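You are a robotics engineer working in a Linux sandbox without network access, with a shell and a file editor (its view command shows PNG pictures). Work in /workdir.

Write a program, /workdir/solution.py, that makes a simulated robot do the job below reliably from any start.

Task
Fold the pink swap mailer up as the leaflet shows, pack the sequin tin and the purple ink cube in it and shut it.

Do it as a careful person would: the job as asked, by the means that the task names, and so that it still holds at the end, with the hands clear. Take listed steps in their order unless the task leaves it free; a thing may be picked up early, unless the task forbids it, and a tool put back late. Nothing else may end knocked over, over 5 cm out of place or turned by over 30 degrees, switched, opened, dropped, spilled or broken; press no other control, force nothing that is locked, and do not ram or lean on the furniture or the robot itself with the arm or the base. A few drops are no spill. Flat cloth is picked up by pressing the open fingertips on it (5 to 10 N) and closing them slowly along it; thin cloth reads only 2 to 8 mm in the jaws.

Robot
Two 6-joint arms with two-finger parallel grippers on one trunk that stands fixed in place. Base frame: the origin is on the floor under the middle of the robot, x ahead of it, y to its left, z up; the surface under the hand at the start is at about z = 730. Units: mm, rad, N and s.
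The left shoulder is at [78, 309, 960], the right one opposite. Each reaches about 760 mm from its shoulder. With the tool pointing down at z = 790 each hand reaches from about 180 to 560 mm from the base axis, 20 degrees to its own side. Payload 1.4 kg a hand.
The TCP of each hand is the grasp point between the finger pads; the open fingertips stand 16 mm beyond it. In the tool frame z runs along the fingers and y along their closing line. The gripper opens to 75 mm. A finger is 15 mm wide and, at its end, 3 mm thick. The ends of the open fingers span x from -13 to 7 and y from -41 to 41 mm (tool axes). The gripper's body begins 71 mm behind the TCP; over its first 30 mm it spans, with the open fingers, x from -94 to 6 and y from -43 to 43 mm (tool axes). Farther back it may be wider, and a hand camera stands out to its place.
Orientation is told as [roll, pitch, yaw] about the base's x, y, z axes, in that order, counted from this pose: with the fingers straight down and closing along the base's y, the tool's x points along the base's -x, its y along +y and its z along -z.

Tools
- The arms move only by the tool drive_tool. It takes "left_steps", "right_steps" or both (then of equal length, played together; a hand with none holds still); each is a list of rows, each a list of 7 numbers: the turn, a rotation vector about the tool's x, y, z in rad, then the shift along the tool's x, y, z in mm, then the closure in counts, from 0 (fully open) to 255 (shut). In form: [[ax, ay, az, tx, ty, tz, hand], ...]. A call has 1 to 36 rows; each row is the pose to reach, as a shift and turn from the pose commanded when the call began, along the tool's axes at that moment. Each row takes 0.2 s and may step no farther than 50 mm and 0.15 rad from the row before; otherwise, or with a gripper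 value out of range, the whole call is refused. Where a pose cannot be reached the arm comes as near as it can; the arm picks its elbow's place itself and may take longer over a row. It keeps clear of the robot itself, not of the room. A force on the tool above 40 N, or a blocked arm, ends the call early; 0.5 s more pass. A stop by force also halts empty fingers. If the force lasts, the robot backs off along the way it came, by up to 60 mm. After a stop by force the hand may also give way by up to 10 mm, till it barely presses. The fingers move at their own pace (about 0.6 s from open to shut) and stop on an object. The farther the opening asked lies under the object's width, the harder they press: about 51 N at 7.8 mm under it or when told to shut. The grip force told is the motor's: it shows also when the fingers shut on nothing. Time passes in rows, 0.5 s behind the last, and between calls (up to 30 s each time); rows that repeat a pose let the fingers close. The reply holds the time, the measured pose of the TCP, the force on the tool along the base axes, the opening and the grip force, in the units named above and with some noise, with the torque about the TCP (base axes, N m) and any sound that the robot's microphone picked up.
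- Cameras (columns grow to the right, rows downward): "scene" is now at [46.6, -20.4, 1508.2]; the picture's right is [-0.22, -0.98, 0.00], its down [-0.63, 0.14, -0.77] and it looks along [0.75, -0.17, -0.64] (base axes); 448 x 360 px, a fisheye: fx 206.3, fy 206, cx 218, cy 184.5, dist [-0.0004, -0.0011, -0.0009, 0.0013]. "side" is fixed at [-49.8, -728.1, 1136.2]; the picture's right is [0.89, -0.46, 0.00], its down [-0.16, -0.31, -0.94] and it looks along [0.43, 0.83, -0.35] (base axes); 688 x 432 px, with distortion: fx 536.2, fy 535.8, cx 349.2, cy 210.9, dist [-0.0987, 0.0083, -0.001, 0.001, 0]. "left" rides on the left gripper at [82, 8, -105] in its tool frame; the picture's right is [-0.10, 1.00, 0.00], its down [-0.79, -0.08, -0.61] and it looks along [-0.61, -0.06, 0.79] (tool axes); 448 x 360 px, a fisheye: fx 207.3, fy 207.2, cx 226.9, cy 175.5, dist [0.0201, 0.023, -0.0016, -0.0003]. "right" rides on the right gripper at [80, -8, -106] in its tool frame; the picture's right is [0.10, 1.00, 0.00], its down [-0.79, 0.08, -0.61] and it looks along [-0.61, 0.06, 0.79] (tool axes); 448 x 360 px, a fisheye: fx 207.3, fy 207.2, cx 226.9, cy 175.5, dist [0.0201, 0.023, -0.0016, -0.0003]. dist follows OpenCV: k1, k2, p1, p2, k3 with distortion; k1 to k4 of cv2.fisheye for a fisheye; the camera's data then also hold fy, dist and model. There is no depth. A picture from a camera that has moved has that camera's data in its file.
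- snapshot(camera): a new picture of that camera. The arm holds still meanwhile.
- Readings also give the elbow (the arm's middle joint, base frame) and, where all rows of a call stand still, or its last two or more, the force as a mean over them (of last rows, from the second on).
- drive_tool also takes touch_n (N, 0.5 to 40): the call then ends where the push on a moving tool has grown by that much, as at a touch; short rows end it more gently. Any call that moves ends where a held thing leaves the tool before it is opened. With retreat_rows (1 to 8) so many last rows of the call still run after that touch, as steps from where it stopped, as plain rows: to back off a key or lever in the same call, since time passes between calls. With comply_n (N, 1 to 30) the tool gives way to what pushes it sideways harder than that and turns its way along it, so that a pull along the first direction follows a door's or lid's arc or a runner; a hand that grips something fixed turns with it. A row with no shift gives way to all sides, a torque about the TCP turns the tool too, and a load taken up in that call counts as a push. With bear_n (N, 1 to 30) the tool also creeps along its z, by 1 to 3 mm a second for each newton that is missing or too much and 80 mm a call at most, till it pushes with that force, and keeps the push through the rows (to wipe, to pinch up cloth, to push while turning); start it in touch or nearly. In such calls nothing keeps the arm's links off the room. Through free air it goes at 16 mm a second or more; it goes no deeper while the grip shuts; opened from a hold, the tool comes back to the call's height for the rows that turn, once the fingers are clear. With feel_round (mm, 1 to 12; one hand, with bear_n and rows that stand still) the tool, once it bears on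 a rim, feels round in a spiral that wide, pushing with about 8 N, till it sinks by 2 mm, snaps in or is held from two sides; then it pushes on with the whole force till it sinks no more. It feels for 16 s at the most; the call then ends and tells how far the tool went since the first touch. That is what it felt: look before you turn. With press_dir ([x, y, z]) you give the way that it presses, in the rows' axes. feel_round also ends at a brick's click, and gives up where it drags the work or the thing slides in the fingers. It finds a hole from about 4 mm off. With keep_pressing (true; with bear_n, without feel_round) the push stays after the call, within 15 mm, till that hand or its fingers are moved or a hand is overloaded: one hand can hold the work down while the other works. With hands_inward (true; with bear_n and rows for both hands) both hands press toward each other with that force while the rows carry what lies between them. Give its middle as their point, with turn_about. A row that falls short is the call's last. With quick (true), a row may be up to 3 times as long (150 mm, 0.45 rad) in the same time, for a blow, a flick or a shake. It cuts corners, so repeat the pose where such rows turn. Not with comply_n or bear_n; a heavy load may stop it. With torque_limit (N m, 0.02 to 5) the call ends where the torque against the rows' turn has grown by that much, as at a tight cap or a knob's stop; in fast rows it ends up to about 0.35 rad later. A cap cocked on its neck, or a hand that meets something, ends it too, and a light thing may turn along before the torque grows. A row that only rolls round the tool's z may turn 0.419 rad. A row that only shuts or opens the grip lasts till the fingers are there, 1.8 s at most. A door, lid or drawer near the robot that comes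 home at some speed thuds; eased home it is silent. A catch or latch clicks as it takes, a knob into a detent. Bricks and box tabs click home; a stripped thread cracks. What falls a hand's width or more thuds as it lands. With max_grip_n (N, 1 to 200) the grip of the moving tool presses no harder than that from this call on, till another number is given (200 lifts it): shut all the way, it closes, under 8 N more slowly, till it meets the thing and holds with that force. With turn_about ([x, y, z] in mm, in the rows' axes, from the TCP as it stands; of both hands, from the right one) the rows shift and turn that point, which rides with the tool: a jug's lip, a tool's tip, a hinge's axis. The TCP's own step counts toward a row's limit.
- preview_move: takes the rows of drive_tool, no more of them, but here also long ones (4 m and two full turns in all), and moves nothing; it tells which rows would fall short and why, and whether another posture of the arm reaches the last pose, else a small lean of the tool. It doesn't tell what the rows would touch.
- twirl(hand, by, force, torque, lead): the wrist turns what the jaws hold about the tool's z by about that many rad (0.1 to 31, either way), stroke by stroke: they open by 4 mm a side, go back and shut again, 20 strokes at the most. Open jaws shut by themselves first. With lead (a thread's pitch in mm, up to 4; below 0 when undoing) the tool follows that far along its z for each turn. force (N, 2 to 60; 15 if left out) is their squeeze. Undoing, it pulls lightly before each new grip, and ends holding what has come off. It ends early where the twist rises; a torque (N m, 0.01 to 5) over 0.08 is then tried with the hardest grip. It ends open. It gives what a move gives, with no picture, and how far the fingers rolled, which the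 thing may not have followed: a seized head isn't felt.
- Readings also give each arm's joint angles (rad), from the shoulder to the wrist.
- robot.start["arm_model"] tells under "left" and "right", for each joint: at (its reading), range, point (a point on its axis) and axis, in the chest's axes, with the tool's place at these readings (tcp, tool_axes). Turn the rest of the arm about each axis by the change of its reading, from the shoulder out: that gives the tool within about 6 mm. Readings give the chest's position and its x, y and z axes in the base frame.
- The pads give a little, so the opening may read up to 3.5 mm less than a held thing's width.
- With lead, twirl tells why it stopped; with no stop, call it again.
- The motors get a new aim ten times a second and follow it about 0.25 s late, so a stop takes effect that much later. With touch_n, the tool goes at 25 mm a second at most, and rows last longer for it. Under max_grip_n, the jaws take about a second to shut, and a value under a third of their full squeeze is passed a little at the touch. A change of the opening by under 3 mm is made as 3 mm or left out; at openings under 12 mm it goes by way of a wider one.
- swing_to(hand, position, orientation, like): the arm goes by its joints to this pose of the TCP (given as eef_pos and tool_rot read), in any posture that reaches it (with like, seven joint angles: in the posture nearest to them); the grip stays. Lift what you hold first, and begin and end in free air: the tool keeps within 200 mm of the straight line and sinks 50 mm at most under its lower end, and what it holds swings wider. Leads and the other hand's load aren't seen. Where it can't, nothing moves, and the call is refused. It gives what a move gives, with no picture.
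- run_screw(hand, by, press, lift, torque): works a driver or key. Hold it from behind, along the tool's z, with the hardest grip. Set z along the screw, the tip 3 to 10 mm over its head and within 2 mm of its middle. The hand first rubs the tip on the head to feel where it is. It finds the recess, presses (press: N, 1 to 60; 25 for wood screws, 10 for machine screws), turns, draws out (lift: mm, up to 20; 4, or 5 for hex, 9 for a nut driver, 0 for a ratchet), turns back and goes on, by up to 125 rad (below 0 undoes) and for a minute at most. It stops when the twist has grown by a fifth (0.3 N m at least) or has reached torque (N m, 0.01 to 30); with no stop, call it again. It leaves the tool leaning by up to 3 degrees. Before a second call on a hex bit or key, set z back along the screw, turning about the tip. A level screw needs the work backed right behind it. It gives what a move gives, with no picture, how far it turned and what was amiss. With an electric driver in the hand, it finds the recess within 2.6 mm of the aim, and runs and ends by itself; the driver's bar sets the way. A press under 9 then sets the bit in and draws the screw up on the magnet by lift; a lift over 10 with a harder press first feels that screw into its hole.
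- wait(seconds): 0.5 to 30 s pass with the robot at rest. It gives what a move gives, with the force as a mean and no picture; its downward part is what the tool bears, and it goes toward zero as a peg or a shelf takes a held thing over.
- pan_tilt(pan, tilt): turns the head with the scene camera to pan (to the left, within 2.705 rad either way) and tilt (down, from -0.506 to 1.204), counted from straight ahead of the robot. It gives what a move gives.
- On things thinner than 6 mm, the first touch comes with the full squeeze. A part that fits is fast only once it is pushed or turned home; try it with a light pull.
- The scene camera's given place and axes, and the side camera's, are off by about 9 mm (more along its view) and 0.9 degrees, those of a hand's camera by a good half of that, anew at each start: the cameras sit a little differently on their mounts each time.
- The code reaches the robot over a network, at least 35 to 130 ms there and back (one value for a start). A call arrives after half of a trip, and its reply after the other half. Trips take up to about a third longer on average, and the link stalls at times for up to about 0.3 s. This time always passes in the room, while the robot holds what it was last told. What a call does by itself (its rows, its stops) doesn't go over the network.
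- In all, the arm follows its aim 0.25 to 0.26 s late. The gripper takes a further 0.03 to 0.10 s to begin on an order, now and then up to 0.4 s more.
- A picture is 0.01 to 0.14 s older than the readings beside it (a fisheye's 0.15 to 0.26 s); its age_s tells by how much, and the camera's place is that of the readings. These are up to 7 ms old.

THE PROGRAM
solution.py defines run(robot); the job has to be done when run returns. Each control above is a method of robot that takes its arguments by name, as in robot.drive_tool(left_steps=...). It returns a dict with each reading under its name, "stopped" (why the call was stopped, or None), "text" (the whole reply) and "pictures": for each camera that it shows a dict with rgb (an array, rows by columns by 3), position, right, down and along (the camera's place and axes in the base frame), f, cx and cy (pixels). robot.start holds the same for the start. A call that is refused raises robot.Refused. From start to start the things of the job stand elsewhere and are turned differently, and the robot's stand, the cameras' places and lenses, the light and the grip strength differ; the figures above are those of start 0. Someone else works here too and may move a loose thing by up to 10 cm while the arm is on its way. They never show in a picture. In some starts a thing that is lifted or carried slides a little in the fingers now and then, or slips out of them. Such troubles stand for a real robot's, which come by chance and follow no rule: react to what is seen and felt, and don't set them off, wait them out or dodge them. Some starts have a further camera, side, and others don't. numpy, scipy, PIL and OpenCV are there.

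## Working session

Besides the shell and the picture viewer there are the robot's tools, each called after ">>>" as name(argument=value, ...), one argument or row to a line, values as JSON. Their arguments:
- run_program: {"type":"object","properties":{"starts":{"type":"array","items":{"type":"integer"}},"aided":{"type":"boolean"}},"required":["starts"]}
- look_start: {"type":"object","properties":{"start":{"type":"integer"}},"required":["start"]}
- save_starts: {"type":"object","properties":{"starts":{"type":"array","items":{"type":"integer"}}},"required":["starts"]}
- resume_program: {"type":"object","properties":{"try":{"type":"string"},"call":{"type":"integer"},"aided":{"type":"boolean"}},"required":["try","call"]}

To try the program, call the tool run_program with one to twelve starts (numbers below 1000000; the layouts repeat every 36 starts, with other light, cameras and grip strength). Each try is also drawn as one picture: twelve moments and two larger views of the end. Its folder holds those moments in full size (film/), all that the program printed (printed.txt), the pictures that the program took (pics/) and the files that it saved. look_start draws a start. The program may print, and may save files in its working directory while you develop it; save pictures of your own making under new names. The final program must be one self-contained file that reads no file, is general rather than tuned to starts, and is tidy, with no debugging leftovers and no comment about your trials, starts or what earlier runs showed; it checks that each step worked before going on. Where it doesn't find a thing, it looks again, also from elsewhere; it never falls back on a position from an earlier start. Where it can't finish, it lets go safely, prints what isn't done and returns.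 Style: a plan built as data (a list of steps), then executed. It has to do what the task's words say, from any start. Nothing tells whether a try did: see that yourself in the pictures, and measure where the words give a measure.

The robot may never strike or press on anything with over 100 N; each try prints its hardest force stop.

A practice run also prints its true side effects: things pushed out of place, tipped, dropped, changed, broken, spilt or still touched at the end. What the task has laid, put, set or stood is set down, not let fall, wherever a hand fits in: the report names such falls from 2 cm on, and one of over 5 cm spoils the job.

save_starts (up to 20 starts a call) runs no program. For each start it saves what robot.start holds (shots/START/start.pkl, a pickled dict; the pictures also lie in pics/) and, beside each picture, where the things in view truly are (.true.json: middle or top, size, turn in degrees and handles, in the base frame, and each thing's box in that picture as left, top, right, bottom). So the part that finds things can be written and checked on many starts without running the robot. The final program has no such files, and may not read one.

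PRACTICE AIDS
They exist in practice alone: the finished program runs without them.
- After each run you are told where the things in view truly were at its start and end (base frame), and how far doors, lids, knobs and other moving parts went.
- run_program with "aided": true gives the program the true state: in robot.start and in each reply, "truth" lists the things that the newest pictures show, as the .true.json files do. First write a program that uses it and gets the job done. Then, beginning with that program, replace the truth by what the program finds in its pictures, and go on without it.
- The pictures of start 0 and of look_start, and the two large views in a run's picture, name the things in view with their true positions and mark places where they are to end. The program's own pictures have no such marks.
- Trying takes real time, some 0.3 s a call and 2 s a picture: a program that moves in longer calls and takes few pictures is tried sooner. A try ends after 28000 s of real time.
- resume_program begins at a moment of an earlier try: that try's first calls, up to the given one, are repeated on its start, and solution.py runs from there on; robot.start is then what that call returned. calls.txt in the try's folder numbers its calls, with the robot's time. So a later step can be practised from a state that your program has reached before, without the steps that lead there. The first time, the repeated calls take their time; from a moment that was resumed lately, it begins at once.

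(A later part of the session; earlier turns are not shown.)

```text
truly, at the end (base frame, mm): pink swap mailer middle [438.0, 8.0, 731.0], turned -101.0 degrees; sequin tin middle [424.0, -14.0, 741.0], turned -111.0 degrees; pink swap mailer inside top [442.0, 7.0, 732.0], turned -101.0 degrees; purple ink cube middle [438.0, 34.0, 741.0], turned 78.0 degrees; teal pennant middle [382.0, 535.0, 738.0], turned -90.0 degrees; purple pennant middle [452.0, 510.0, 738.0], turned -90.0 degrees; yellow pennant middle [452.0, 585.0, 738.0], turned -90.0 degrees; pink pennant middle [382.0, 635.0, 738.0], turned -90.0 degrees; letter r sticker middle [522.0, 535.0, 738.0], turned -90.0 degrees; beige release board middle [487.0, 582.0, 732.0], turned -90.0 degrees; letter t sticker middle [592.0, 510.0, 738.0], turned -90.0 degrees; letter c sticker middle [522.0, 635.0, 738.0], turned -90.0 degrees; pink swap mailer right wall top middle [423.0, -69.0, 779.0], turned to 88.0 degrees (shut 90.0, open 0.0); pink swap mailer left front ear middle [425.0, 91.0, 754.0], turned to 89.4 degrees (shut 90.0, open 0.0); pink swap mailer left wall top middle [454.0, 86.0, 779.0], turned to 87.9 degrees (shut 90.0, open 0.0); pink swap mailer right front ear middle [394.0, -63.0, 754.0], turned to 89.4 degrees (shut 90.0, open 0.0)
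truly, parts that move: pink swap mailer right inner wall turns from 90 (shut) to 0 (open) degrees: 0 at the start, 0 to 104.6 on the way, 91.1 at the end; pink swap mailer right wall top turns from 90 (shut) to 0 (open) degrees: 0 at the start, 0 to 103.2 on the way, 88 at the end; pink swap mailer right back ear turns from 90 (shut) to 0 (open) degrees: 0 at the start, -56.7 to 147.9 on the way, 89.4 at the end; pink swap mailer right outer wall turns from 90 (shut) to 0 (open) degrees: -0 at the start, -0 to 90.5 on the way, 89.4 at the end; pink swap mailer right lid wing turns from 90 (shut) to 0 (open) degrees: 0 at the start, -0.1 to 165.3 on the way, 96.5 at the end; pink swap mailer right front ear turns from 90 (shut) to 0 (open) degrees: -0 at the start, -0 to 154.3 on the way, 89.4 at the end; pink swap mailer back wall turns from 90 (shut) to 0 (open) degrees: -0 at the start, -0.1 to 158.6 on the way, 91.4 at the end; pink swap mailer lid turns from 90 (shut) to 0 (open) degrees: -0 at the start, -41.2 to 91 on the way, 91 at the end
The mailer is folded, packed and shut.

start 1230: the program ran to its end; ended at 965 s after 508 calls; force stops 0; side effects: none; picture: runs/094_start1230/film.png
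truly, at the start (base frame, mm): pink swap mailer middle [353.0, 10.0, 731.0], turned -96.0 degrees; sequin tin middle [315.0, -257.0, 739.0], turned -69.0 degrees; pink swap mailer inside top [356.0, 9.0, 732.0], turned -96.0 degrees; purple ink cube middle [566.0, 202.0, 739.0], turned -54.0 degrees; teal pennant middle [332.0, 535.0, 738.0], turned -90.0 degrees; purple pennant middle [402.0, 510.0, 738.0], turned -90.0 degrees; pink swap mailer right inner wall middle [337.0, -146.0, 731.0], turned to -0.0 degrees (shut 90.0, open 0.0); pink swap mailer right wall top middle [340.0, -121.0, 731.0], turned to -0.0 degrees (shut 90.0, open 0.0); pink swap mailer right outer wall middle [342.0, -95.0, 731.0], turned to -0.0 degrees (shut 90.0, open 0.0); pink swap mailer right front ear middle [270.0, -83.0, 731.0], turned to -0.0 degrees (shut 90.0, open 0.0); yellow pennant middle [402.0, 585.0, 738.0], turned -90.0 degrees; pink pennant middle [332.0, 635.0, 738.0], turned -90.0 degrees; pink swap mailer right back ear middle [416.0, -97.0, 731.0], turned to 0.0 degrees (shut 90.0, open 0.0); beige release board middle [437.0, 582.0, 732.0], turned -90.0 degrees; letter r sticker middle [472.0, 535.0, 738.0], turned -90.0 degrees; pink swap mailer front wall middle [278.0, 17.0, 731.0], turned to 0.0 degrees (shut 90.0, open 0.0)
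truly, at the end (base frame, mm): pink swap mailer middle [424.0, 16.0, 731.0], turned -90.0 degrees; sequin tin middle [412.0, -13.0, 741.0], turned -114.0 degrees; pink swap mailer inside top [428.0, 16.0, 732.0], turned -90.0 degrees; purple ink cube middle [431.0, 39.0, 741.0], turned 1.0 degrees; teal pennant middle [332.0, 535.0, 738.0], turned -90.0 degrees; purple pennant middle [402.0, 510.0, 738.0], turned -90.0 degrees; yellow pennant middle [402.0, 585.0, 738.0], turned -90.0 degrees; letter r sticker middle [472.0, 535.0, 738.0], turned -90.0 degrees; beige release board middle [437.0, 582.0, 732.0], turned -90.0 degrees; pink pennant middle [332.0, 635.0, 738.0], turned -90.0 degrees; letter t sticker middle [542.0, 510.0, 738.0], turned -90.0 degrees; letter c sticker middle [472.0, 635.0, 738.0], turned -90.0 degrees; letter u sticker middle [542.0, 585.0, 738.0], turned -90.0 degrees; pink swap mailer left wall top middle [424.0, 95.0, 779.0], turned to 88.5 degrees (shut 90.0, open 0.0); pink swap mailer left front ear middle [395.0, 94.0, 754.0], turned to 89.4 degrees (shut 90.0, open 0.0); pink swap mailer left outer wall middle [424.0, 97.0, 755.0], turned to 89.4 degrees (shut 90.0, open 0.0)
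truly, parts that move: pink swap mailer right inner wall turns from 90 (shut) to 0 (open) degrees: -0 at the start, -0 to 102.8 on the way, 90.8 at the end; pink swap mailer right wall top turns from 90 (shut) to 0 (open) degrees: -0 at the start, -0 to 101.4 on the way, 88.3 at the end; pink swap mailer right outer wall turns from 90 (shut) to 0 (open) degrees: -0 at the start, -0 to 89.9 on the way, 89.4 at the end; pink swap mailer right front ear turns from 90 (shut) to 0 (open) degrees: -0 at the start, -0.3 to 155 on the way, 89.4 at the end; pink swap mailer right back ear turns from 90 (shut) to 0 (open) degrees: 0 at the start, -59.7 to 146.2 on the way, 89.4 at the end; pink swap mailer front wall turns from 90 (shut) to 0 (open) degrees: 0 at the start, 0 to 90.8 on the way, 89 at the end; pink swap mailer left inner wall turns from 90 (shut) to 0 (open) degrees: -0 at the start, -0.2 to 107.8 on the way, 90.6 at the end; pink swap mailer left wall top turns from 90 (shut) to 0 (open) degrees: -0 at the start, -0.4 to 103.1 on the way, 88.5 at the end
The mailer is folded, packed and shut.

start 1267: the program ran to its end; ended at 982 s after 517 calls; force stops 0; side effects: none; picture: runs/094_start1267/film.png
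truly, at the start (base frame, mm): pink swap mailer middle [407.0, -99.0, 731.0], turned -94.0 degrees; sequin tin middle [412.0, -331.0, 739.0], turned -56.0 degrees; pink swap mailer inside top [411.0, -100.0, 732.0], turned -94.0 degrees; purple ink cube middle [425.0, 238.0, 739.0], turned -61.0 degrees; pink swap mailer left front ear middle [341.0, 6.0, 731.0], turned to -0.0 degrees (shut 90.0, open 0.0); pink swap mailer left inner wall middle [419.0, 57.0, 731.0], turned to -0.0 degrees (shut 90.0, open 0.0); pink swap mailer left wall top middle [417.0, 31.0, 731.0], turned to -0.0 degrees (shut 90.0, open 0.0); pink swap mailer left outer wall middle [415.0, 5.0, 731.0], turned to -0.0 degrees (shut 90.0, open 0.0); pink swap mailer front wall middle [332.0, -94.0, 731.0], turned to 0.0 degrees (shut 90.0, open 0.0); pink swap mailer left back ear middle [488.0, -5.0, 731.0], turned to 0.0 degrees (shut 90.0, open 0.0); pink swap mailer back wall middle [482.0, -105.0, 731.0], turned to -0.0 degrees (shut 90.0, open 0.0); pink swap mailer left lid wing middle [564.0, -21.0, 731.0], turned to 0.0 degrees (shut 90.0, open 0.0); pink swap mailer right front ear middle [326.0, -194.0, 731.0], turned to -0.0 degrees (shut 90.0, open 0.0); pink swap mailer right outer wall middle [399.0, -204.0, 731.0], turned to -0.0 degrees (shut 90.0, open 0.0); pink swap mailer lid middle [555.0, -111.0, 731.0], turned to -0.0 degrees (shut 90.0, open 0.0); pink swap mailer right inner wall middle [395.0, -256.0, 731.0], turned to -0.0 degrees (shut 90.0, open 0.0)
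truly, at the end (base frame, mm): pink swap mailer middle [449.0, 4.0, 731.0], turned -99.0 degrees; sequin tin middle [433.0, -22.0, 741.0], turned -60.0 degrees; pink swap mailer inside top [452.0, 3.0, 732.0], turned -99.0 degrees; purple ink cube middle [450.0, 27.0, 741.0], turned -98.0 degrees; teal pennant middle [332.0, 485.0, 738.0], turned -90.0 degrees; purple pennant middle [402.0, 460.0, 738.0], turned -90.0 degrees; yellow pennant middle [402.0, 535.0, 738.0], turned -90.0 degrees; pink pennant middle [332.0, 585.0, 738.0], turned -90.0 degrees; letter r sticker middle [472.0, 485.0, 738.0], turned -90.0 degrees; beige release board middle [437.0, 532.0, 732.0], turned -90.0 degrees; letter t sticker middle [542.0, 460.0, 738.0], turned -90.0 degrees; letter c sticker middle [472.0, 585.0, 738.0], turned -90.0 degrees; letter u sticker middle [542.0, 535.0, 738.0], turned -90.0 degrees; pink swap mailer left front ear middle [432.0, 86.0, 754.0], turned to 89.4 degrees (shut 90.0, open 0.0); pink swap mailer left wall top middle [461.0, 81.0, 779.0], turned to 88.3 degrees (shut 90.0, open 0.0); pink swap mailer right wall top middle [436.0, -74.0, 779.0], turned to 87.9 degrees (shut 90.0, open 0.0)
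truly, parts that move: pink swap mailer left front ear turns from 90 (shut) to 0 (open) degrees: -0 at the start, -0 to 154.8 on the way, 89.4 at the end; pink swap mailer left inner wall turns from 90 (shut) to 0 (open) degrees: -0 at the start, -0.3 to 108.1 on the way, 90.8 at the end; pink swap mailer left wall top turns from 90 (shut) to 0 (open) degrees: -0 at the start, -0.5 to 102.1 on the way, 88.3 at the end; pink swap mailer left outer wall turns from 90 (shut) to 0 (open) degrees: -0 at the start, -0 to 90.5 on the way, 89.4 at the end; pink swap mailer front wall turns from 90 (shut) to 0 (open) degrees: 0 at the start, 0 to 90.9 on the way, 89 at the end; pink swap mailer left back ear turns from 90 (shut) to 0 (open) degrees: 0 at the start, -36.5 to 146.7 on the way, 89.4 at the end; pink swap mailer back wall turns from 90 (shut) to 0 (open) degrees: -0 at the start, -0 to 151.8 on the way, 91.4 at the end; pink swap mailer left lid wing turns from 90 (shut) to 0 (open) degrees: 0 at the start, 0 to 160.6 on the way, 93.9 at the end
The mailer is folded, packed and shut.

start 1304: the program ran to its end; ended at 1102 s after 592 calls; force stops 0; side effects: none; picture: runs/094_start1304/film.png
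truly, at the start (base frame, mm): pink swap mailer middle [347.0, 42.0, 731.0], turned -96.0 degrees; sequin tin middle [397.0, -184.0, 739.0], turned -117.0 degrees; pink swap mailer inside top [351.0, 42.0, 732.0], turned -96.0 degrees; purple ink cube middle [545.0, 195.0, 739.0], turned 31.0 degrees; teal pennant middle [332.0, 685.0, 738.0], turned -90.0 degrees; purple pennant middle [402.0, 660.0, 738.0], turned -90.0 degrees; yellow pennant middle [402.0, 735.0, 738.0], turned -90.0 degrees; letter r sticker middle [472.0, 685.0, 738.0], turned -90.0 degrees; beige release board middle [437.0, 732.0, 732.0], turned -90.0 degrees; pink pennant middle [332.0, 785.0, 738.0], turned -90.0 degrees; letter t sticker middle [542.0, 660.0, 738.0], turned -90.0 degrees; letter c sticker middle [472.0, 785.0, 738.0], turned -90.0 degrees; letter u sticker middle [542.0, 735.0, 738.0], turned -90.0 degrees; pink swap mailer left inner wall middle [363.0, 198.0, 731.0], turned to -0.0 degrees (shut 90.0, open 0.0); pink swap mailer left wall top middle [360.0, 173.0, 731.0], turned to -0.0 degrees (shut 90.0, open 0.0); pink swap mailer right inner wall middle [331.0, -114.0, 731.0], turned to -0.0 degrees (shut 90.0, open 0.0)
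truly, at the end (base frame, mm): pink swap mailer middle [412.0, 5.0, 731.0], turned -92.0 degrees; sequin tin middle [408.0, -21.0, 741.0], turned 174.0 degrees; pink swap mailer inside top [416.0, 5.0, 732.0], turned -92.0 degrees; purple ink cube middle [418.0, 28.0, 741.0], turned -2.0 degrees; purple pennant middle [402.0, 660.0, 738.0], turned -90.0 degrees; teal pennant middle [332.0, 685.0, 738.0], turned -90.0 degrees; pink swap mailer left wall top middle [414.0, 83.0, 779.0], turned to 87.9 degrees (shut 90.0, open 0.0); pink swap mailer left front ear middle [385.0, 84.0, 754.0], turned to 89.4 degrees (shut 90.0, open 0.0); pink swap mailer left outer wall middle [414.0, 86.0, 755.0], turned to 89.4 degrees (shut 90.0, open 0.0); pink swap mailer right wall top middle [410.0, -74.0, 779.0], turned to 93.3 degrees (shut 90.0, open 0.0); pink swap mailer left inner wall middle [414.0, 81.0, 756.0], turned to 91.3 degrees (shut 90.0, open 0.0); pink swap mailer left lid wing middle [413.0, 76.0, 759.0], turned to 94.3 degrees (shut 90.0, open 0.0); pink swap mailer right outer wall middle [410.0, -76.0, 755.0], turned to 89.4 degrees (shut 90.0, open 0.0); letter r sticker middle [472.0, 685.0, 738.0], turned -90.0 degrees; pink swap mailer right inner wall middle [410.0, -71.0, 755.0], turned to 85.8 degrees (shut 90.0, open 0.0); pink swap mailer left back ear middle [443.0, 83.0, 753.0], turned to 89.4 degrees (shut 90.0, open 0.0)
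truly, parts that move: pink swap mailer left inner wall turns from 90 (shut) to 0 (open) degrees: -0 at the start, -0.3 to 107.9 on the way, 91.3 at the end; pink swap mailer left wall top turns from 90 (shut) to 0 (open) degrees: -0 at the start, -0.4 to 96.5 on the way, 87.9 at the end; pink swap mailer right inner wall turns from 90 (shut) to 0 (open) degrees: -0 at the start, -0 to 108.6 on the way, 85.8 at the end; pink swap mailer left front ear turns from 90 (shut) to 0 (open) degrees: -0 at the start, -0 to 157.4 on the way, 89.4 at the end; pink swap mailer left outer wall turns from 90 (shut) to 0 (open) degrees: -0 at the start, -0 to 90.5 on the way, 89.4 at the end; pink swap mailer left back ear turns from 90 (shut) to 0 (open) degrees: 0 at the start, -63 to 146.6 on the way, 89.4 at the end; pink swap mailer left lid wing turns from 90 (shut) to 0 (open) degrees: 0 at the start, 0 to 161.4 on the way, 94.3 at the end; pink swap mailer right wall top turns from 90 (shut) to 0 (open) degrees: -0 at the start, -0 to 102.8 on the way, 93.3 at the end
pack the sequin tin: stopped in row 17 (right hand): the held thing left the tool; the commanded pose is now the measured one
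pack the sequin tin: stopped in row 7 (right hand): the held thing left the tool; the commanded pose is now the measured one
pack the sequin tin: it did not come out as it should
The mailer is folded, packed and shut.

start 1341: the program ran to its end; ended at 978 s after 517 calls; force stops 0; side effects: none; picture: runs/094_start1341/film.png
truly, at the start (base frame, mm): pink swap mailer middle [413.0, -225.0, 731.0], turned 50.0 degrees; sequin tin middle [302.0, -431.0, 739.0], turned 18.0 degrees; pink swap mailer inside top [410.0, -222.0, 732.0], turned 50.0 degrees; purple ink cube middle [421.0, 53.0, 739.0], turned 38.0 degrees; purple pennant middle [352.0, 410.0, 738.0], turned -90.0 degrees; teal pennant middle [282.0, 435.0, 738.0], turned -90.0 degrees; pink swap mailer left inner wall middle [312.0, -345.0, 731.0], turned to -0.0 degrees (shut 90.0, open 0.0); letter r sticker middle [422.0, 435.0, 738.0], turned -90.0 degrees; pink swap mailer left wall top middle [329.0, -326.0, 731.0], turned to -0.0 degrees (shut 90.0, open 0.0); yellow pennant middle [352.0, 485.0, 738.0], turned -90.0 degrees; pink swap mailer left outer wall middle [346.0, -305.0, 731.0], turned to -0.0 degrees (shut 90.0, open 0.0); beige release board middle [387.0, 482.0, 732.0], turned -90.0 degrees; pink swap mailer left back ear middle [292.0, -255.0, 731.0], turned to 0.0 degrees (shut 90.0, open 0.0); pink swap mailer left front ear middle [405.0, -349.0, 731.0], turned to -0.0 degrees (shut 90.0, open 0.0); pink pennant middle [282.0, 535.0, 738.0], turned -90.0 degrees; letter t sticker middle [492.0, 410.0, 738.0], turned -90.0 degrees
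truly, at the end (base frame, mm): pink swap mailer middle [443.0, 11.0, 731.0], turned -101.0 degrees; sequin tin middle [433.0, -13.0, 741.0], turned 74.0 degrees; pink swap mailer inside top [447.0, 10.0, 732.0], turned -101.0 degrees; purple ink cube middle [444.0, 35.0, 741.0], turned 79.0 degrees; teal pennant middle [282.0, 435.0, 738.0], turned -90.0 degrees; purple pennant middle [352.0, 410.0, 738.0], turned -90.0 degrees; yellow pennant middle [352.0, 485.0, 738.0], turned -90.0 degrees; beige release board middle [387.0, 482.0, 732.0], turned -90.0 degrees; letter r sticker middle [422.0, 435.0, 738.0], turned -90.0 degrees; pink pennant middle [282.0, 535.0, 738.0], turned -90.0 degrees; letter c sticker middle [422.0, 535.0, 738.0], turned -90.0 degrees; letter t sticker middle [492.0, 410.0, 738.0], turned -90.0 degrees; letter u sticker middle [492.0, 485.0, 738.0], turned -90.0 degrees; pink swap mailer left front ear middle [430.0, 94.0, 754.0], turned to 89.4 degrees (shut 90.0, open 0.0); pink swap mailer right wall top middle [428.0, -67.0, 779.0], turned to 89.7 degrees (shut 90.0, open 0.0); pink swap mailer left wall top middle [459.0, 88.0, 779.0], turned to 87.8 degrees (shut 90.0, open 0.0)
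truly, parts that move: pink swap mailer left inner wall turns from 90 (shut) to 0 (open) degrees: -0 at the start, -0 to 107.9 on the way, 91.4 at the end; pink swap mailer left wall top turns from 90 (shut) to 0 (open) degrees: -0 at the start, -0 to 100.6 on the way, 87.8 at the end; pink swap mailer left outer wall turns from 90 (shut) to 0 (open) degrees: -0 at the start, -0 to 89.8 on the way, 89.4 at the end; pink swap mailer left back ear turns from 90 (shut) to 0 (open) degrees: 0 at the start, -59.7 to 148.2 on the way, 89.4 at the end; pink swap mailer left front ear turns from 90 (shut) to 0 (open) degrees: -0 at the start, -0 to 153 on the way, 89.4 at the end; pink swap mailer left lid wing turns from 90 (shut) to 0 (open) degrees: 0 at the start, 0 to 164.8 on the way, 96.4 at the end; pink swap mailer front wall turns from 90 (shut) to 0 (open) degrees: 0 at the start, 0 to 91.1 on the way, 89.1 at the end; pink swap mailer lid turns from 90 (shut) to 0 (open) degrees: -0 at the start, -37 to 90.9 on the way, 90.9 at the end
The mailer is folded, packed and shut.

start 1378: the program ran to its end; ended at 1030 s after 539 calls; force stops 0; side effects: none; picture: runs/094_start1378/film.png
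truly, at the start (base frame, mm): pink swap mailer middle [479.0, 41.0, 731.0], turned -123.0 degrees; sequin tin middle [473.0, -222.0, 739.0], turned 29.0 degrees; pink swap mailer inside top [483.0, 39.0, 732.0], turned -123.0 degrees; purple ink cube middle [463.0, 285.0, 739.0], turned 143.0 degrees; teal pennant middle [382.0, 635.0, 738.0], turned -90.0 degrees; purple pennant middle [452.0, 610.0, 738.0], turned -90.0 degrees; yellow pennant middle [452.0, 685.0, 738.0], turned -90.0 degrees; pink pennant middle [382.0, 735.0, 738.0], turned -90.0 degrees; letter r sticker middle [522.0, 635.0, 738.0], turned -90.0 degrees; beige release board middle [487.0, 682.0, 732.0], turned -90.0 degrees; letter t sticker middle [592.0, 610.0, 738.0], turned -90.0 degrees
truly, at the end (base frame, mm): pink swap mailer middle [427.0, -1.0, 731.0], turned -92.0 degrees; sequin tin middle [420.0, -26.0, 741.0], turned 11.0 degrees; pink swap mailer inside top [431.0, -1.0, 732.0], turned -92.0 degrees; purple ink cube middle [421.0, 27.0, 741.0], turned 177.0 degrees; teal pennant middle [382.0, 635.0, 738.0], turned -90.0 degrees; purple pennant middle [452.0, 610.0, 738.0], turned -90.0 degrees; yellow pennant middle [452.0, 685.0, 738.0], turned -90.0 degrees; letter r sticker middle [522.0, 635.0, 738.0], turned -90.0 degrees; pink swap mailer left wall top middle [430.0, 78.0, 779.0], turned to 88.8 degrees (shut 90.0, open 0.0); pink swap mailer left front ear middle [400.0, 79.0, 754.0], turned to 89.4 degrees (shut 90.0, open 0.0); pink swap mailer right wall top middle [424.0, -79.0, 779.0], turned to 87.3 degrees (shut 90.0, open 0.0); pink swap mailer right front ear middle [394.0, -78.0, 754.0], turned to 89.4 degrees (shut 90.0, open 0.0); pink swap mailer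 left outer wall middle [430.0, 80.0, 755.0], turned to 89.4 degrees (shut 90.0, open 0.0); pink swap mailer right outer wall middle [424.0, -82.0, 755.0], turned to 89.4 degrees (shut 90.0, open 0.0); pink swap mailer left inner wall middle [430.0, 75.0, 756.0], turned to 90.3 degrees (shut 90.0, open 0.0); beige release board middle [487.0, 682.0, 732.0], turned -90.0 degrees
truly, parts that move: pink swap mailer left front ear turns from 90 (shut) to 0 (open) degrees: -0 at the start, -0 to 154.3 on the way, 89.4 at the end; pink swap mailer front wall turns from 90 (shut) to 0 (open) degrees: 0 at the start, 0 to 91.6 on the way, 89.1 at the end; pink swap mailer left inner wall turns from 90 (shut) to 0 (open) degrees: -0 at the start, -0.2 to 106.5 on the way, 90.3 at the end; pink swap mailer left wall top turns from 90 (shut) to 0 (open) degrees: -0 at the start, -0.4 to 102.4 on the way, 88.8 at the end; pink swap mailer left outer wall turns from 90 (shut) to 0 (open) degrees: -0 at the start, -0 to 90.2 on the way, 89.4 at the end; pink swap mailer right inner wall turns from 90 (shut) to 0 (open) degrees: -0 at the start, -0 to 108.7 on the way, 91.8 at the end; pink swap mailer right wall top turns from 90 (shut) to 0 (open) degrees: -0 at the start, -0 to 101.5 on the way, 87.3 at the end; pink swap mailer right front ear turns from 90 (shut) to 0 (open) degrees: -0 at the start, -0.2 to 154.7 on the way, 89.4 at the end
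raise the back wall: it did not come out as it should
The mailer is folded, packed and shut.

start 1415: the program ran to its end; ended at 929 s after 500 calls; force stops 0; side effects: none; picture: runs/094_start1415/film.png
truly, at the start (base frame, mm): pink swap mailer middle [296.0, -14.0, 731.0], turned -94.0 degrees; sequin tin middle [311.0, -447.0, 739.0], turned -111.0 degrees; pink swap mailer inside top [300.0, -15.0, 732.0], turned -94.0 degrees; purple ink cube middle [434.0, 153.0, 739.0], turned -171.0 degrees; purple pennant middle [352.0, 460.0, 738.0], turned -90.0 degrees; letter r sticker middle [422.0, 485.0, 738.0], turned -90.0 degrees; yellow pennant middle [352.0, 535.0, 738.0], turned -90.0 degrees; beige release board middle [387.0, 532.0, 732.0], turned -90.0 degrees; teal pennant middle [282.0, 485.0, 738.0], turned -90.0 degrees; letter t sticker middle [492.0, 460.0, 738.0], turned -90.0 degrees; letter c sticker middle [422.0, 585.0, 738.0], turned -90.0 degrees; letter u sticker middle [492.0, 535.0, 738.0], turned -90.0 degrees; pink pennant middle [282.0, 585.0, 738.0], turned -90.0 degrees; pink swap mailer right inner wall middle [285.0, -171.0, 731.0], turned to -0.0 degrees (shut 90.0, open 0.0); pink swap mailer right wall top middle [287.0, -145.0, 731.0], turned to -0.0 degrees (shut 90.0, open 0.0); pink swap mailer right back ear middle [362.0, -119.0, 731.0], turned to 0.0 degrees (shut 90.0, open 0.0)
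truly, at the end (base frame, mm): pink swap mailer middle [426.0, 16.0, 731.0], turned -90.0 degrees; sequin tin middle [419.0, -10.0, 741.0], turned -62.0 degrees; pink swap mailer inside top [430.0, 16.0, 732.0], turned -90.0 degrees; purple ink cube middle [420.0, 40.0, 741.0], turned -177.0 degrees; purple pennant middle [352.0, 460.0, 738.0], turned -90.0 degrees; teal pennant middle [282.0, 485.0, 738.0], turned -90.0 degrees; yellow pennant middle [352.0, 535.0, 738.0], turned -90.0 degrees; letter r sticker middle [422.0, 485.0, 738.0], turned -90.0 degrees; beige release board middle [387.0, 532.0, 732.0], turned -90.0 degrees; pink pennant middle [282.0, 585.0, 738.0], turned -90.0 degrees; letter t sticker middle [492.0, 460.0, 738.0], turned -90.0 degrees; letter c sticker middle [422.0, 585.0, 738.0], turned -90.0 degrees; letter u sticker middle [492.0, 535.0, 738.0], turned -90.0 degrees; pink swap mailer left wall top middle [426.0, 95.0, 779.0], turned to 88.9 degrees (shut 90.0, open 0.0); pink swap mailer left front ear middle [397.0, 95.0, 754.0], turned to 89.4 degrees (shut 90.0, open 0.0); pink swap mailer left outer wall middle [426.0, 97.0, 755.0], turned to 89.4 degrees (shut 90.0, open 0.0)
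truly, parts that move: pink swap mailer right inner wall turns from 90 (shut) to 0 (open) degrees: -0 at the start, -0 to 107.7 on the way, 91.3 at the end; pink swap mailer right wall top turns from 90 (shut) to 0 (open) degrees: -0 at the start, -0 to 101.6 on the way, 87.8 at the end; pink swap mailer right back ear turns from 90 (shut) to 0 (open) degrees: 0 at the start, -59.9 to 147.5 on the way, 89.4 at the end; pink swap mailer right outer wall turns from 90 (shut) to 0 (open) degrees: -0 at the start, -0 to 90.5 on the way, 89.4 at the end; pink swap mailer right lid wing turns from 90 (shut) to 0 (open) degrees: 0 at the start, 0 to 164.6 on the way, 96.2 at the end; pink swap mailer left inner wall turns from 90 (shut) to 0 (open) degrees: -0 at the start, -0.3 to 106.4 on the way, 90.2 at the end; pink swap mailer back wall turns from 90 (shut) to 0 (open) degrees: -0 at the start, -0.1 to 158.1 on the way, 91.4 at the end; pink swap mailer front wall turns from 90 (shut) to 0 (open) degrees: 0 at the start, 0 to 90.6 on the way, 89.1 at the end
The mailer is folded, packed and shut.
```

```bash
cd /workdir && ls runs/094_start1045 runs/094_start1045/pics | head -70; cat runs/094_start1045/calls.txt | cut -c1-150 | head -50
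```

```text
runs/094_start1045:
calls.txt
film
film.png
pics
printed.txt
solution.py

runs/094_start1045/pics:
000_left.json
000_left.png
000_right.json
000_right.png
000_scene.json
000_scene.png
000_side.json
000_side.png
006_scene.json
006_scene.png
014_scene.json
014_scene.png
015_left.json
015_left.png
016_right.json
016_right.png
017_left.json
017_left.png
019_right.json
019_right.png
020_scene.json
020_scene.png
027_left.json
027_left.png
028_right.json
028_right.png
029_scene.json
029_scene.png
036_left.json
036_left.png
037_right.json
037_right.png
038_scene.json
038_scene.png
1 1.3 s pan_tilt
2 3.5 s drive_tool
3 6.6 s drive_tool
4 8.0 s wait
5 8.0 s snapshot
6 9.6 s drive_tool
7 10.9 s drive_tool
8 12.1 s drive_tool
9 13.3 s drive_tool
10 14.6 s pan_tilt
11 16.0 s wait
12 16.1 s snapshot
13 16.3 s snapshot
14 18.8 s snapshot
15 21.3 s snapshot
16 21.4 s snapshot
17 21.5 s snapshot
18 23.2 s drive_tool
19 24.6 s drive_tool
20 25.8 s drive_tool
21 27.0 s drive_tool
22 28.4 s wait
23 28.4 s snapshot
24 28.5 s snapshot
25 28.6 s snapshot
26 30.3 s drive_tool
27 31.7 s drive_tool
28 32.9 s drive_tool
29 34.1 s drive_tool
30 35.5 s wait
31 35.5 s snapshot
32 35.6 s snapshot
33 35.7 s snapshot
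34 37.4 s drive_tool
35 38.8 s drive_tool
36 40.0 s drive_tool
37 41.2 s drive_tool
```

View /workdir/runs/094_start1045/film.png

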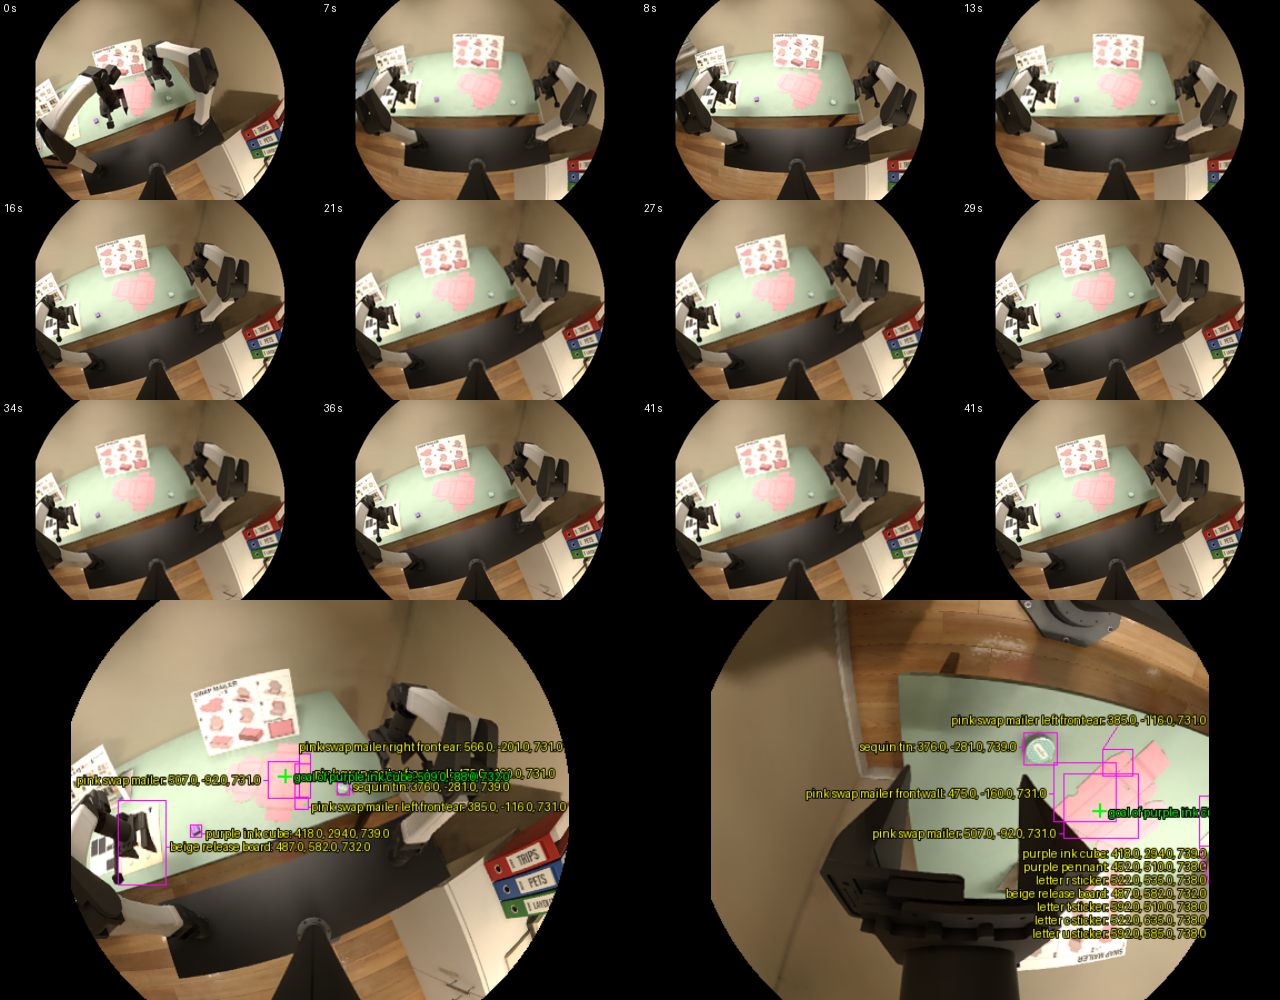

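```bash
cd /workdir && sed -n 420,800p solution.py
```

```text
    marks = []
    for sign in (1, -1):
        marks += [(6.5, sign * (gap / 2 + np.interp(z, (-52, -12, 16), (24.6, 7.7, 2.5))), z,
                   0, sign, .17 + .23 * (z < -12))
                  for z in np.r_[np.linspace(13, -9, 8), np.linspace(-18, -44, 8)]]
        marks += [(-4 - .95 * (16 - z), sign * gap / 2, z, 0, -sign, 0) for z in np.linspace(13, 2, 8)]
        marks += [(6.5, sign * (gap / 2 + y), 16, 0, 0, 1) for y in (.8, 1, 1.2, 1.4)]
    points, outward = np.hsplit(np.array(marks), 2)
    along = np.where(outward[:, 2:] == 0, (.95, 0, 1), np.cross(X, outward))
    grey, shift = cv2.GaussianBlur(np.float32(pictures).mean((0, 3)), (0, 0), .5), np.zeros(3)
    for stage, reach in enumerate((18, 9, 5, 10, 3, 3)):
        T = pose(shift) @ mount
        pixel = view.project(points, T)
        normal = unit(view.project(points + .1 * along, T) - pixel)[:, ::-1] * (1, -1)
        normal *= np.sign(((view.project(points + .1 * outward, T) - pixel) * normal).sum(1))[:, None]
        steps = np.arange(-reach - 2, reach + 2.01, .25)
        values = sample(grey, pixel[:, None] + steps[:, None] * normal[:, None])
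        rise = (values[:, 12:-4] - values[:, 4:-12]) * (values[:, :-16] < 90)
        near = abs(np.arange(rise.shape[1]) - rise.argmax(1)[:, None]) < 8
        weight = np.maximum(rise - .6 * rise.max(1, keepdims=True), 0) * near + 1e-9
        found = pixel + (weight @ steps[8:-8] / weight.sum(1))[:, None] * normal
        use = (rise.max(1) > 15) & ((outward[:, 2] < 1) | (stage > 2))

        def misfit(shift):
            return np.r_[((view.project(points, pose(shift) @ mount) - found) * normal).sum(1)[use], shift / 8]

        shift = least_squares(misfit, shift, loss="soft_l1", f_scale=.5).x
    return pose(shift) @ mount


# A pattern that a thing's top makes in one tint, the contrast below which it is noise, and if only sharp detail counts.
Cue = namedtuple("Cue", "pattern tint contrast sharp")


class Thing:
    """Something to pack. It is told by the patterns on its top, and from the card by its tint."""
    FINE, WINDOW = 4, (43, 43)  # pixels to a cell of the map, and of a pattern

    def __init__(self, name, width, height, square, tint, *cues):
        self.name, self.width, self.height, self.square = name, width, height, square
        self.tint, self.cues, self.yaws = tint, cues, np.arange(15) * (6 if square else 12)

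    def match(self, cue, tint):
        """How like the cue the tint is, for each yaw and each place."""
        def filtered(image):
            return cv2.GaussianBlur(image, (0, 0), 1.2) - cue.sharp * cv2.GaussianBlur(image, (0, 0), 3)

        tint, steps = filtered(tint), (np.indices(self.WINDOW) - self.WINDOW[0] // 2) * CELL / self.FINE
        spread = np.sqrt(abs(cv2.blur(tint ** 2, self.WINDOW) - cv2.blur(tint, self.WINDOW) ** 2) + cue.contrast ** 2)
        shapes = [filtered(np.float32(cue.pattern(*abs(np.tensordot(turn(Z, -yaw)[:2, :2], steps, 1)))))
                  for yaw in self.yaws]
        return np.array([cv2.filter2D(tint, -1, (s - s.mean()) / s.std() / s.size) for s in shapes]) / spread

    def sightings(self, view, cells):
        """The likeliest places among those cells of the map: likeness (up to 1) and (x, y, yaw)."""
        ground = cv2.resize(GROUND + self.height * Z, None, fx=self.FINE, fy=self.FINE)
        pixels = view.project(ground)
        known, scores = sample(view.known, pixels), 0
        share = cv2.blur(known, self.WINDOW)
        for cue in self.cues:
            tint = known * sample(view.logs @ cue.tint, pixels)
            scores += self.match(cue, tint + (1 - known) * cv2.blur(tint, self.WINDOW) / (share + 1e-3))
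        score = scores.max(0) / len(self.cues) * (share > .6) * np.kron(cells, np.ones((self.FINE, self.FINE)))
        for _ in range(3):
            i, j = np.unravel_index(score.argmax(), score.shape)
            yield score[i, j], np.array([*ground[i, j, :2], self.yaws[scores[:, i, j].argmax()]])
            score *= norm(ground - ground[i, j]) > self.width


TIN = Thing("sequin tin", 48, 18, False, -ROSY,
            Cue(lambda x, y: (np.hypot(x, y) < 22.5) - 1.8 * (x < 16) * (y < 6), TEAL, .012, False),
            Cue(lambda x, y: (abs(np.hypot(x, y) - 23.2) < 1.1) + .8 * (x < 16) * (y < 6), RED, .01, True))
CUBE = Thing("ink cube", 33, 15, True, PURPLE, Cue(lambda x, y: np.maximum(x, y) < 17, PURPLE, .12, False))


# ---------------------------------------------------------------- the running estimate

PLACE, TILT, ANGLES = slice(0, 3), slice(3, 6), slice(6, 22)
ERRORS = {"left": slice(22, 78), "right": slice(78, 134), "scene": slice(134, 140)}
SLOT = {name: ANGLES.start + k for k, name in enumerate(CREASES)}
SHAKE = np.array([.0008] * 3 + [.8] * 3)  # of a camera, from one picture to the next


class Belief:
    """A Kalman filter over the mailer's place (x, y, yaw), lift and tilt, its creases, and the robot's errors."""

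    def __init__(self):
        spread = np.r_[np.ones(ANGLES.stop), error_spread(), error_spread(), [.016] * 3, [10] * 3]
        self.x, self.P = np.zeros(len(spread)), np.diag(spread ** 2)
        self.mount = {}
        self.settled = dict.fromkeys(CREASES, 0.)  # creases that lie flat or are locked

    def __getitem__(self, crease):
        return self.x[SLOT[crease]]

    @property
    def box(self):
        return on_table(*self.x[PLACE])

    def spread(self, crease):
        return np.sqrt(self.P[SLOT[crease], SLOT[crease]])

    def error(self, hand):
        return self.x[ERRORS[hand]].reshape(NO_ERROR.shape)

    def panels(self, x=None):
        x = self.x if x is None else x
        lift, *tilt = x[TILT]
        return CARD.frames(on_table(*x[PLACE]) @ pose(lift * Z, spin(np.radians([*tilt, 0]))), x[ANGLES])

    def point(self, panel, flat):
        return apply(self.panels()[CARD.names.index(panel)], flat)

    def doubt(self, slots, spread, value=None):
        """Forgets what was known about these numbers, but for a value and its spread."""
        slots = np.atleast_1d(np.arange(len(self.x))[slots])
        self.P[slots], self.P[:, slots] = 0, 0
        self.P[slots, slots] = np.square(spread)
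        if value is not None:
            self.x[slots] = value

    def expect(self, spread=8, **angles):
        for crease, value in angles.items():
            self.settled.pop(crease, None)
            self.doubt(SLOT[crease], spread, value)

    def loosen(self, by):
        """The free creases may have turned by up to that much. Returns their ranges."""
        free = {crease: self[crease] for crease in CREASES if by and crease not in self.settled}
        self.expect(by / 3, **free)
        return {crease: (angle - by, angle + by) for crease, angle in free.items()}

    def allow(self, shift, held):
        """The mailer may have moved by about this many mm since the last look."""
        self.P[PLACE, PLACE] += np.diag(np.square([shift, shift, shift / 2]))
        self.P[ANGLES, ANGLES] += np.eye(len(CREASES)) * min(shift, 4) ** 2
        self.doubt(TILT, [3, 3, 2] if held else [.3, .15, .15], 0)
        for crease, value in self.settled.items():
            self.doubt(SLOT[crease], 2 if held or value else .5, value)

    def aim(self, view):
        """Sets the view's camera pose. Returns its pivot and how it turns and shifts with the errors."""
        if view.name == "scene":
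            error = self.x[ERRORS["scene"]]
            view.T = pose(view.told[:3, 3] + error[3:], spin(error[:3]) @ view.told[:3, :3])
            return view.T[:3, 3], np.eye(6)
        frames = arm_frames(view.name, view.q, self.error(view.name))
        view.T = frames[-1] @ self.mount[view.name]
        return frames[-1][:3, 3], error_jacobian(frames, view.q)

    def likeness(self, views, x=None):
        x = self.x if x is None else x
        frames = self.panels(x)
        return sum(view.likeness(frames, x[ANGLES]) for view in views)

    def scan(self, views, slot, values):
        """Tries the values for one number and keeps the one that fits the pictures best."""
        scores = []
        for value in values:
            x = self.x.copy()
            x[slot] = value
            scores.append(self.likeness(views, x) - .03 * abs(value - self.x[slot]))
        self.x[slot] = values[int(np.argmax(scores))]

    def measure(self, view, shake, reach):
        """The edges' offsets in one picture, how they change with the state and the shake, and the share found."""
        pivot, by_error = self.aim(view)
        view.T = pose(pivot + shake[3:], spin(shake[:3])) @ pose(-pivot) @ view.T
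        frames = self.panels()
        edges = view.edges(frames, self.x[ANGLES], view.silhouette(frames))
        if len(edges.pixel) < 5:
            return None
        slope = view.slopes(edges.point, edges.normal)
        axes = np.einsum("kab,kb->ka", frames[:, :3, :3], CARD.axes)
        hinges = np.einsum("kab,kb->ka", frames[:, :3, :3], CARD.hinges) + frames[:, :3, 3]
        moment = np.cross(edges.point[:, None] - hinges, slope[:, None]) * np.pi / 180
        by_shake = -np.c_[np.cross(edges.point - pivot, slope), slope]
        J = np.zeros((len(slope), len(self.x)))
        J[:, PLACE] = np.c_[slope[:, :2], moment[:, 0, 2]]
        J[:, TILT] = np.c_[slope[:, 2], moment[:, 0] @ frames[0, :3, :2]]
        J[:, ANGLES] = ((moment * axes).sum(2) * CARD.moves_with[edges.panel])[:, 1:]
        J[:, ERRORS[view.name]] = by_shake @ by_error
        reach = np.clip(2.5 * np.sqrt(((J @ self.P) * J).sum(1)) + 2, 2.5, reach)
        offset, plain = view.seek(edges, reach)
        weight = np.where(plain > .25, plain, 0) * np.where(edges.outer, 1, np.minimum(3 / reach, 1) ** 2)
        weight /= 1.5 + (slope ** 2).sum(1)
        return J, by_shake, offset, weight, reach, ((plain > .25) & (abs(offset) < 1.5))[edges.outer]

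    def fit(self, views, prior, reaches=(30, 24, 18, 12, 8, 5, 3, 2.5)):
        """Pulls the estimate onto the card's edges. Returns the share of its outline found, and the new covariance."""
        size = len(self.x)
        knowledge = np.diag(np.r_[np.zeros(size), np.tile(SHAKE ** -2, len(views))])
        knowledge[:size, :size] = np.linalg.inv(self.P)
        change, normal, found = np.r_[self.x - prior, np.zeros(6 * len(views))], knowledge, []
        for reach in reaches:
            rows = []
            for k, view in enumerate(views):
                own = slice(size + 6 * k, size + 6 * k + 6)
                seen = self.measure(view, change[own], reach)
                if seen:
                    J = np.zeros((len(seen[0]), len(change)))
                    J[:, :size], J[:, own] = seen[:2]
                    rows.append((J, *seen[2:]))
            if not rows:
                break
            J, offset, weight, reach, found = (np.concatenate(column) for column in zip(*rows))
            step = np.zeros(len(change))
            for slack in (1, 3, 5):
                trust = weight / (1 + ((offset - J @ step) / np.maximum(reach / slack, .7)) ** 2)
                normal = knowledge + J.T @ (trust[:, None] * J)
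                step = np.linalg.solve(normal, J.T @ (trust * offset) - knowledge @ change)
            change += step
            self.x = prior + change[:size]
        for view in views:
            self.aim(view)
        return np.sum(found) / max(len(found), 30), np.linalg.inv(normal)[:size, :size]

    def search(self, view, turned):
        """Finds the mailer anywhere in the head camera's picture, in its believed shape, turned by so much at most."""
        self.aim(view)
        ground = view.project(GROUND)
        seen, best = np.pad(sample(view.pink * view.known, ground), 60), None
        x, (row, column) = self.x.copy(), cell((400, 0))
        around = ground[row - 60:row + 61, column - 60:column + 61]
        for yaw in wrap(self.x[2] + np.arange(-turned, turned, 5)):
            x[PLACE] = *GROUND[row, column, :2], yaw
            shape = np.float32(sample(view.silhouette(self.panels(x)), around)) / 255
            pattern = shape - .6 * cv2.GaussianBlur(shape, (0, 0), 5)
            _, score, _, (j, i) = cv2.minMaxLoc(cv2.matchTemplate(seen, pattern, cv2.TM_CCORR))
            best = max(best or (score,), (score, *GROUND[i, j, :2], yaw))
        self.doubt(PLACE, [12, 12, 5], best[1:])

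    def update(self, views, unsure):
        """Takes in pictures. unsure gives, for some creases, the range in which they have to be sought."""
        prior = self.x.copy()
        share, P = self.fit(views, prior)
        for crease, (low, high) in unsure.items():
            self.scan(views, SLOT[crease], np.r_[self[crease], np.arange(low, high + 1, 3.)])
            prior[SLOT[crease]] = self[crease]
            share, P = self.fit(views, prior, (12, 8, 5, 3, 2.5))
        return share, P


# ---------------------------------------------------------------- moving

# A pose of the fingers, the point on them that works, the force that it is to give, and the opening.
Way = namedtuple("Way", "T tip force gap", defaults=(TIP, np.zeros(3), None))
# The same for one row of a call, by joint angles.
Row = namedtuple("Row", "q tip force gap")


def leaning(toward, lean, roll=0):
    """Tool axes with the fingers leaning from straight down toward a compass direction."""
    return turn(Z, toward) @ turn(Y, -lean) @ turn(Z, roll) @ np.diag([-1., 1, -1])


def sideways(lean):
    """Tool axes with the jaws closing in the y-z plane and the fingers leaning toward +y."""
    return leaning(90, lean, -90)


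def jaws(closing, pointing):
    """Tool axes from the line along which the jaws close and the way that the fingers point."""
    z = unit(np.asarray(pointing, float))
    y = unit(closing - z * (z @ closing))
    return np.column_stack([np.cross(y, z), y, z])


def outward(hand, point):
    """The compass direction from the shoulder to the point."""
    return heading(point[:2] - SHOULDER[hand][:2])


class Stance:
    """Makes ways in a frame. They are written for the frame's right half; sign -1 mirrors them."""

    def __init__(self, frame, sign=1):
        self.frame, self.sign = frame, sign

    def __call__(self, point, axes, tip=TIP, force=(0, 0, 0), gap=None):
        mirror, flip = np.array([self.sign, 1, 1]), np.array([1, self.sign, 1])
        axes, tip, force = mirror[:, None] * axes * flip, flip * tip, mirror * force
        return Way(self.frame @ pose(mirror * point - axes @ tip, axes), tip, self.frame[:3, :3] @ force, gap)


over_table = Stance(on_table(0, 0))


def shifted(way, by):
    return way._replace(T=pose(by) @ way.T)


def drawn_back(way, by):
    return shifted(way, -by * way.T[:3, 2])


class Arms:
    """Moves the true fingertips: it allows for the arms' errors, and bends their soft joints for a wanted force."""

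    def __init__(self, robot, belief):
        self.robot, self.belief, self.reply = robot, belief, robot.start
        self.rows = {hand: Row(None, TIP, None, self.opening(hand)) for hand in HANDS}
        self.sent, self.clicks, self.still = {}, 0, False
        for hand in HANDS:
            self.start_afresh(hand)

    def start_afresh(self, hand):
        self.sent[hand] = self.reading(hand)
        self.rows[hand] = self.rows[hand]._replace(q=self.joints(hand), force=np.zeros(3))

    def reading(self, hand):
        axes = Rotation.from_euler("xyz", self.reply[hand + "_tool_rot"]).as_matrix() @ leaning(0, 0)
        return pose(self.reply[hand + "_eef_pos"], axes)

    def opening(self, hand):
        return self.reply[hand + "_finger_gap"]

    def joints(self, hand):
        return joints_for(hand, self.reading(hand))[0]

    def frames(self, hand, q=None):
        return arm_frames(hand, self.joints(hand) if q is None else q, self.belief.error(hand))

    def aim(self, hand, **changes):
        """The way that the hand was last sent to."""
        q, *rest = self.rows[hand]
        return Way(self.frames(hand, q)[-1], *rest)._replace(**changes)

    def lag(self, hand):
        """From where the working point is to where it was sent."""
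        way = self.aim(hand)
        return apply(way.T, way.tip) - apply(self.frames(hand)[-1], way.tip)

    def solve(self, hand, T):
        q, room = joints_for(hand, T)
        for _ in range(4):
            q, room = joints_for(hand, T @ inv(self.frames(hand, q)[-1]) @ arm_frames(hand, q)[-1])
        return q, room

    def reaches(self, hand, ways, spare=.05):
        for way in ways:
            q, room = self.solve(hand, way.T)
            if room < spare or gap_to_pedestal(arm_balls(arm_frames(hand, q))) < 25:
                return False
        return True

    def command(self, hand, row):
        frames = arm_frames(hand, row.q)
        q = row.q + levers(frames, apply(frames[-1], row.tip)) @ row.force / STIFFNESS
        return arm_frames(hand, np.clip(q, LIMITS[:, 0] + .01, LIMITS[:, 1] - .01))

    def drive(self, rows, hold=0, **options):
        rows = {hand: line + line[-1:] * hold for hand, line in rows.items()}
        frames = {hand: [self.command(hand, row) for row in rows.get(hand, [self.rows[hand]])] for hand in HANDS}
        left, right = np.broadcast_arrays(*([arm_balls(F) for F in frames[hand]] for hand in HANDS))
        room = [min(gap_between(a, b, False), gap_to_pedestal(a), gap_to_pedestal(b)) for a, b in zip(left, right)]
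        if min(room) < min(5, room[0] - 1):
            raise Trouble("an arm would come too near the robot itself")
        for first in range(0, len(left), 36):
            steps = {}
            for hand, line in rows.items():
                part = list(zip(frames[hand], line))[first:first + 36]
                moves = [(inv(self.sent[hand]) @ F[-1], row.gap) for F, row in part]
                steps[hand + "_steps"] = [[*rotvec(D[:3, :3]), *D[:3, 3], int(round(np.clip(255 - 3.4 * gap, 0, 255)))]
                                          for D, gap in moves]
            self.reply, self.still = self.robot.drive_tool(**steps, **options), False
            self.clicks += "click" in str(self.reply.get("heard"))
            last = min(first + 36, len(left)) - 1
            for hand, line in rows.items():
                self.sent[hand], self.rows[hand] = frames[hand][last][-1], line[last]
            halted = [hand for hand in HANDS if self.reply["stopped"]
                      or any(key.startswith(hand + " hand out of reach") for key in self.reply)]
            for hand in halted:
                self.start_afresh(hand)
            if halted:
                raise Trouble(self.reply["stopped"] or f"the {halted[0]} hand fell short")

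    def move(self, paths, speed=120, hold=0, **options):
        """Takes hands along straight lines through their ways, in step with each other."""
        last, rows = {hand: self.aim(hand) for hand in paths}, {hand: [] for hand in paths}
        for k in range(max(map(len, paths.values()))):
```

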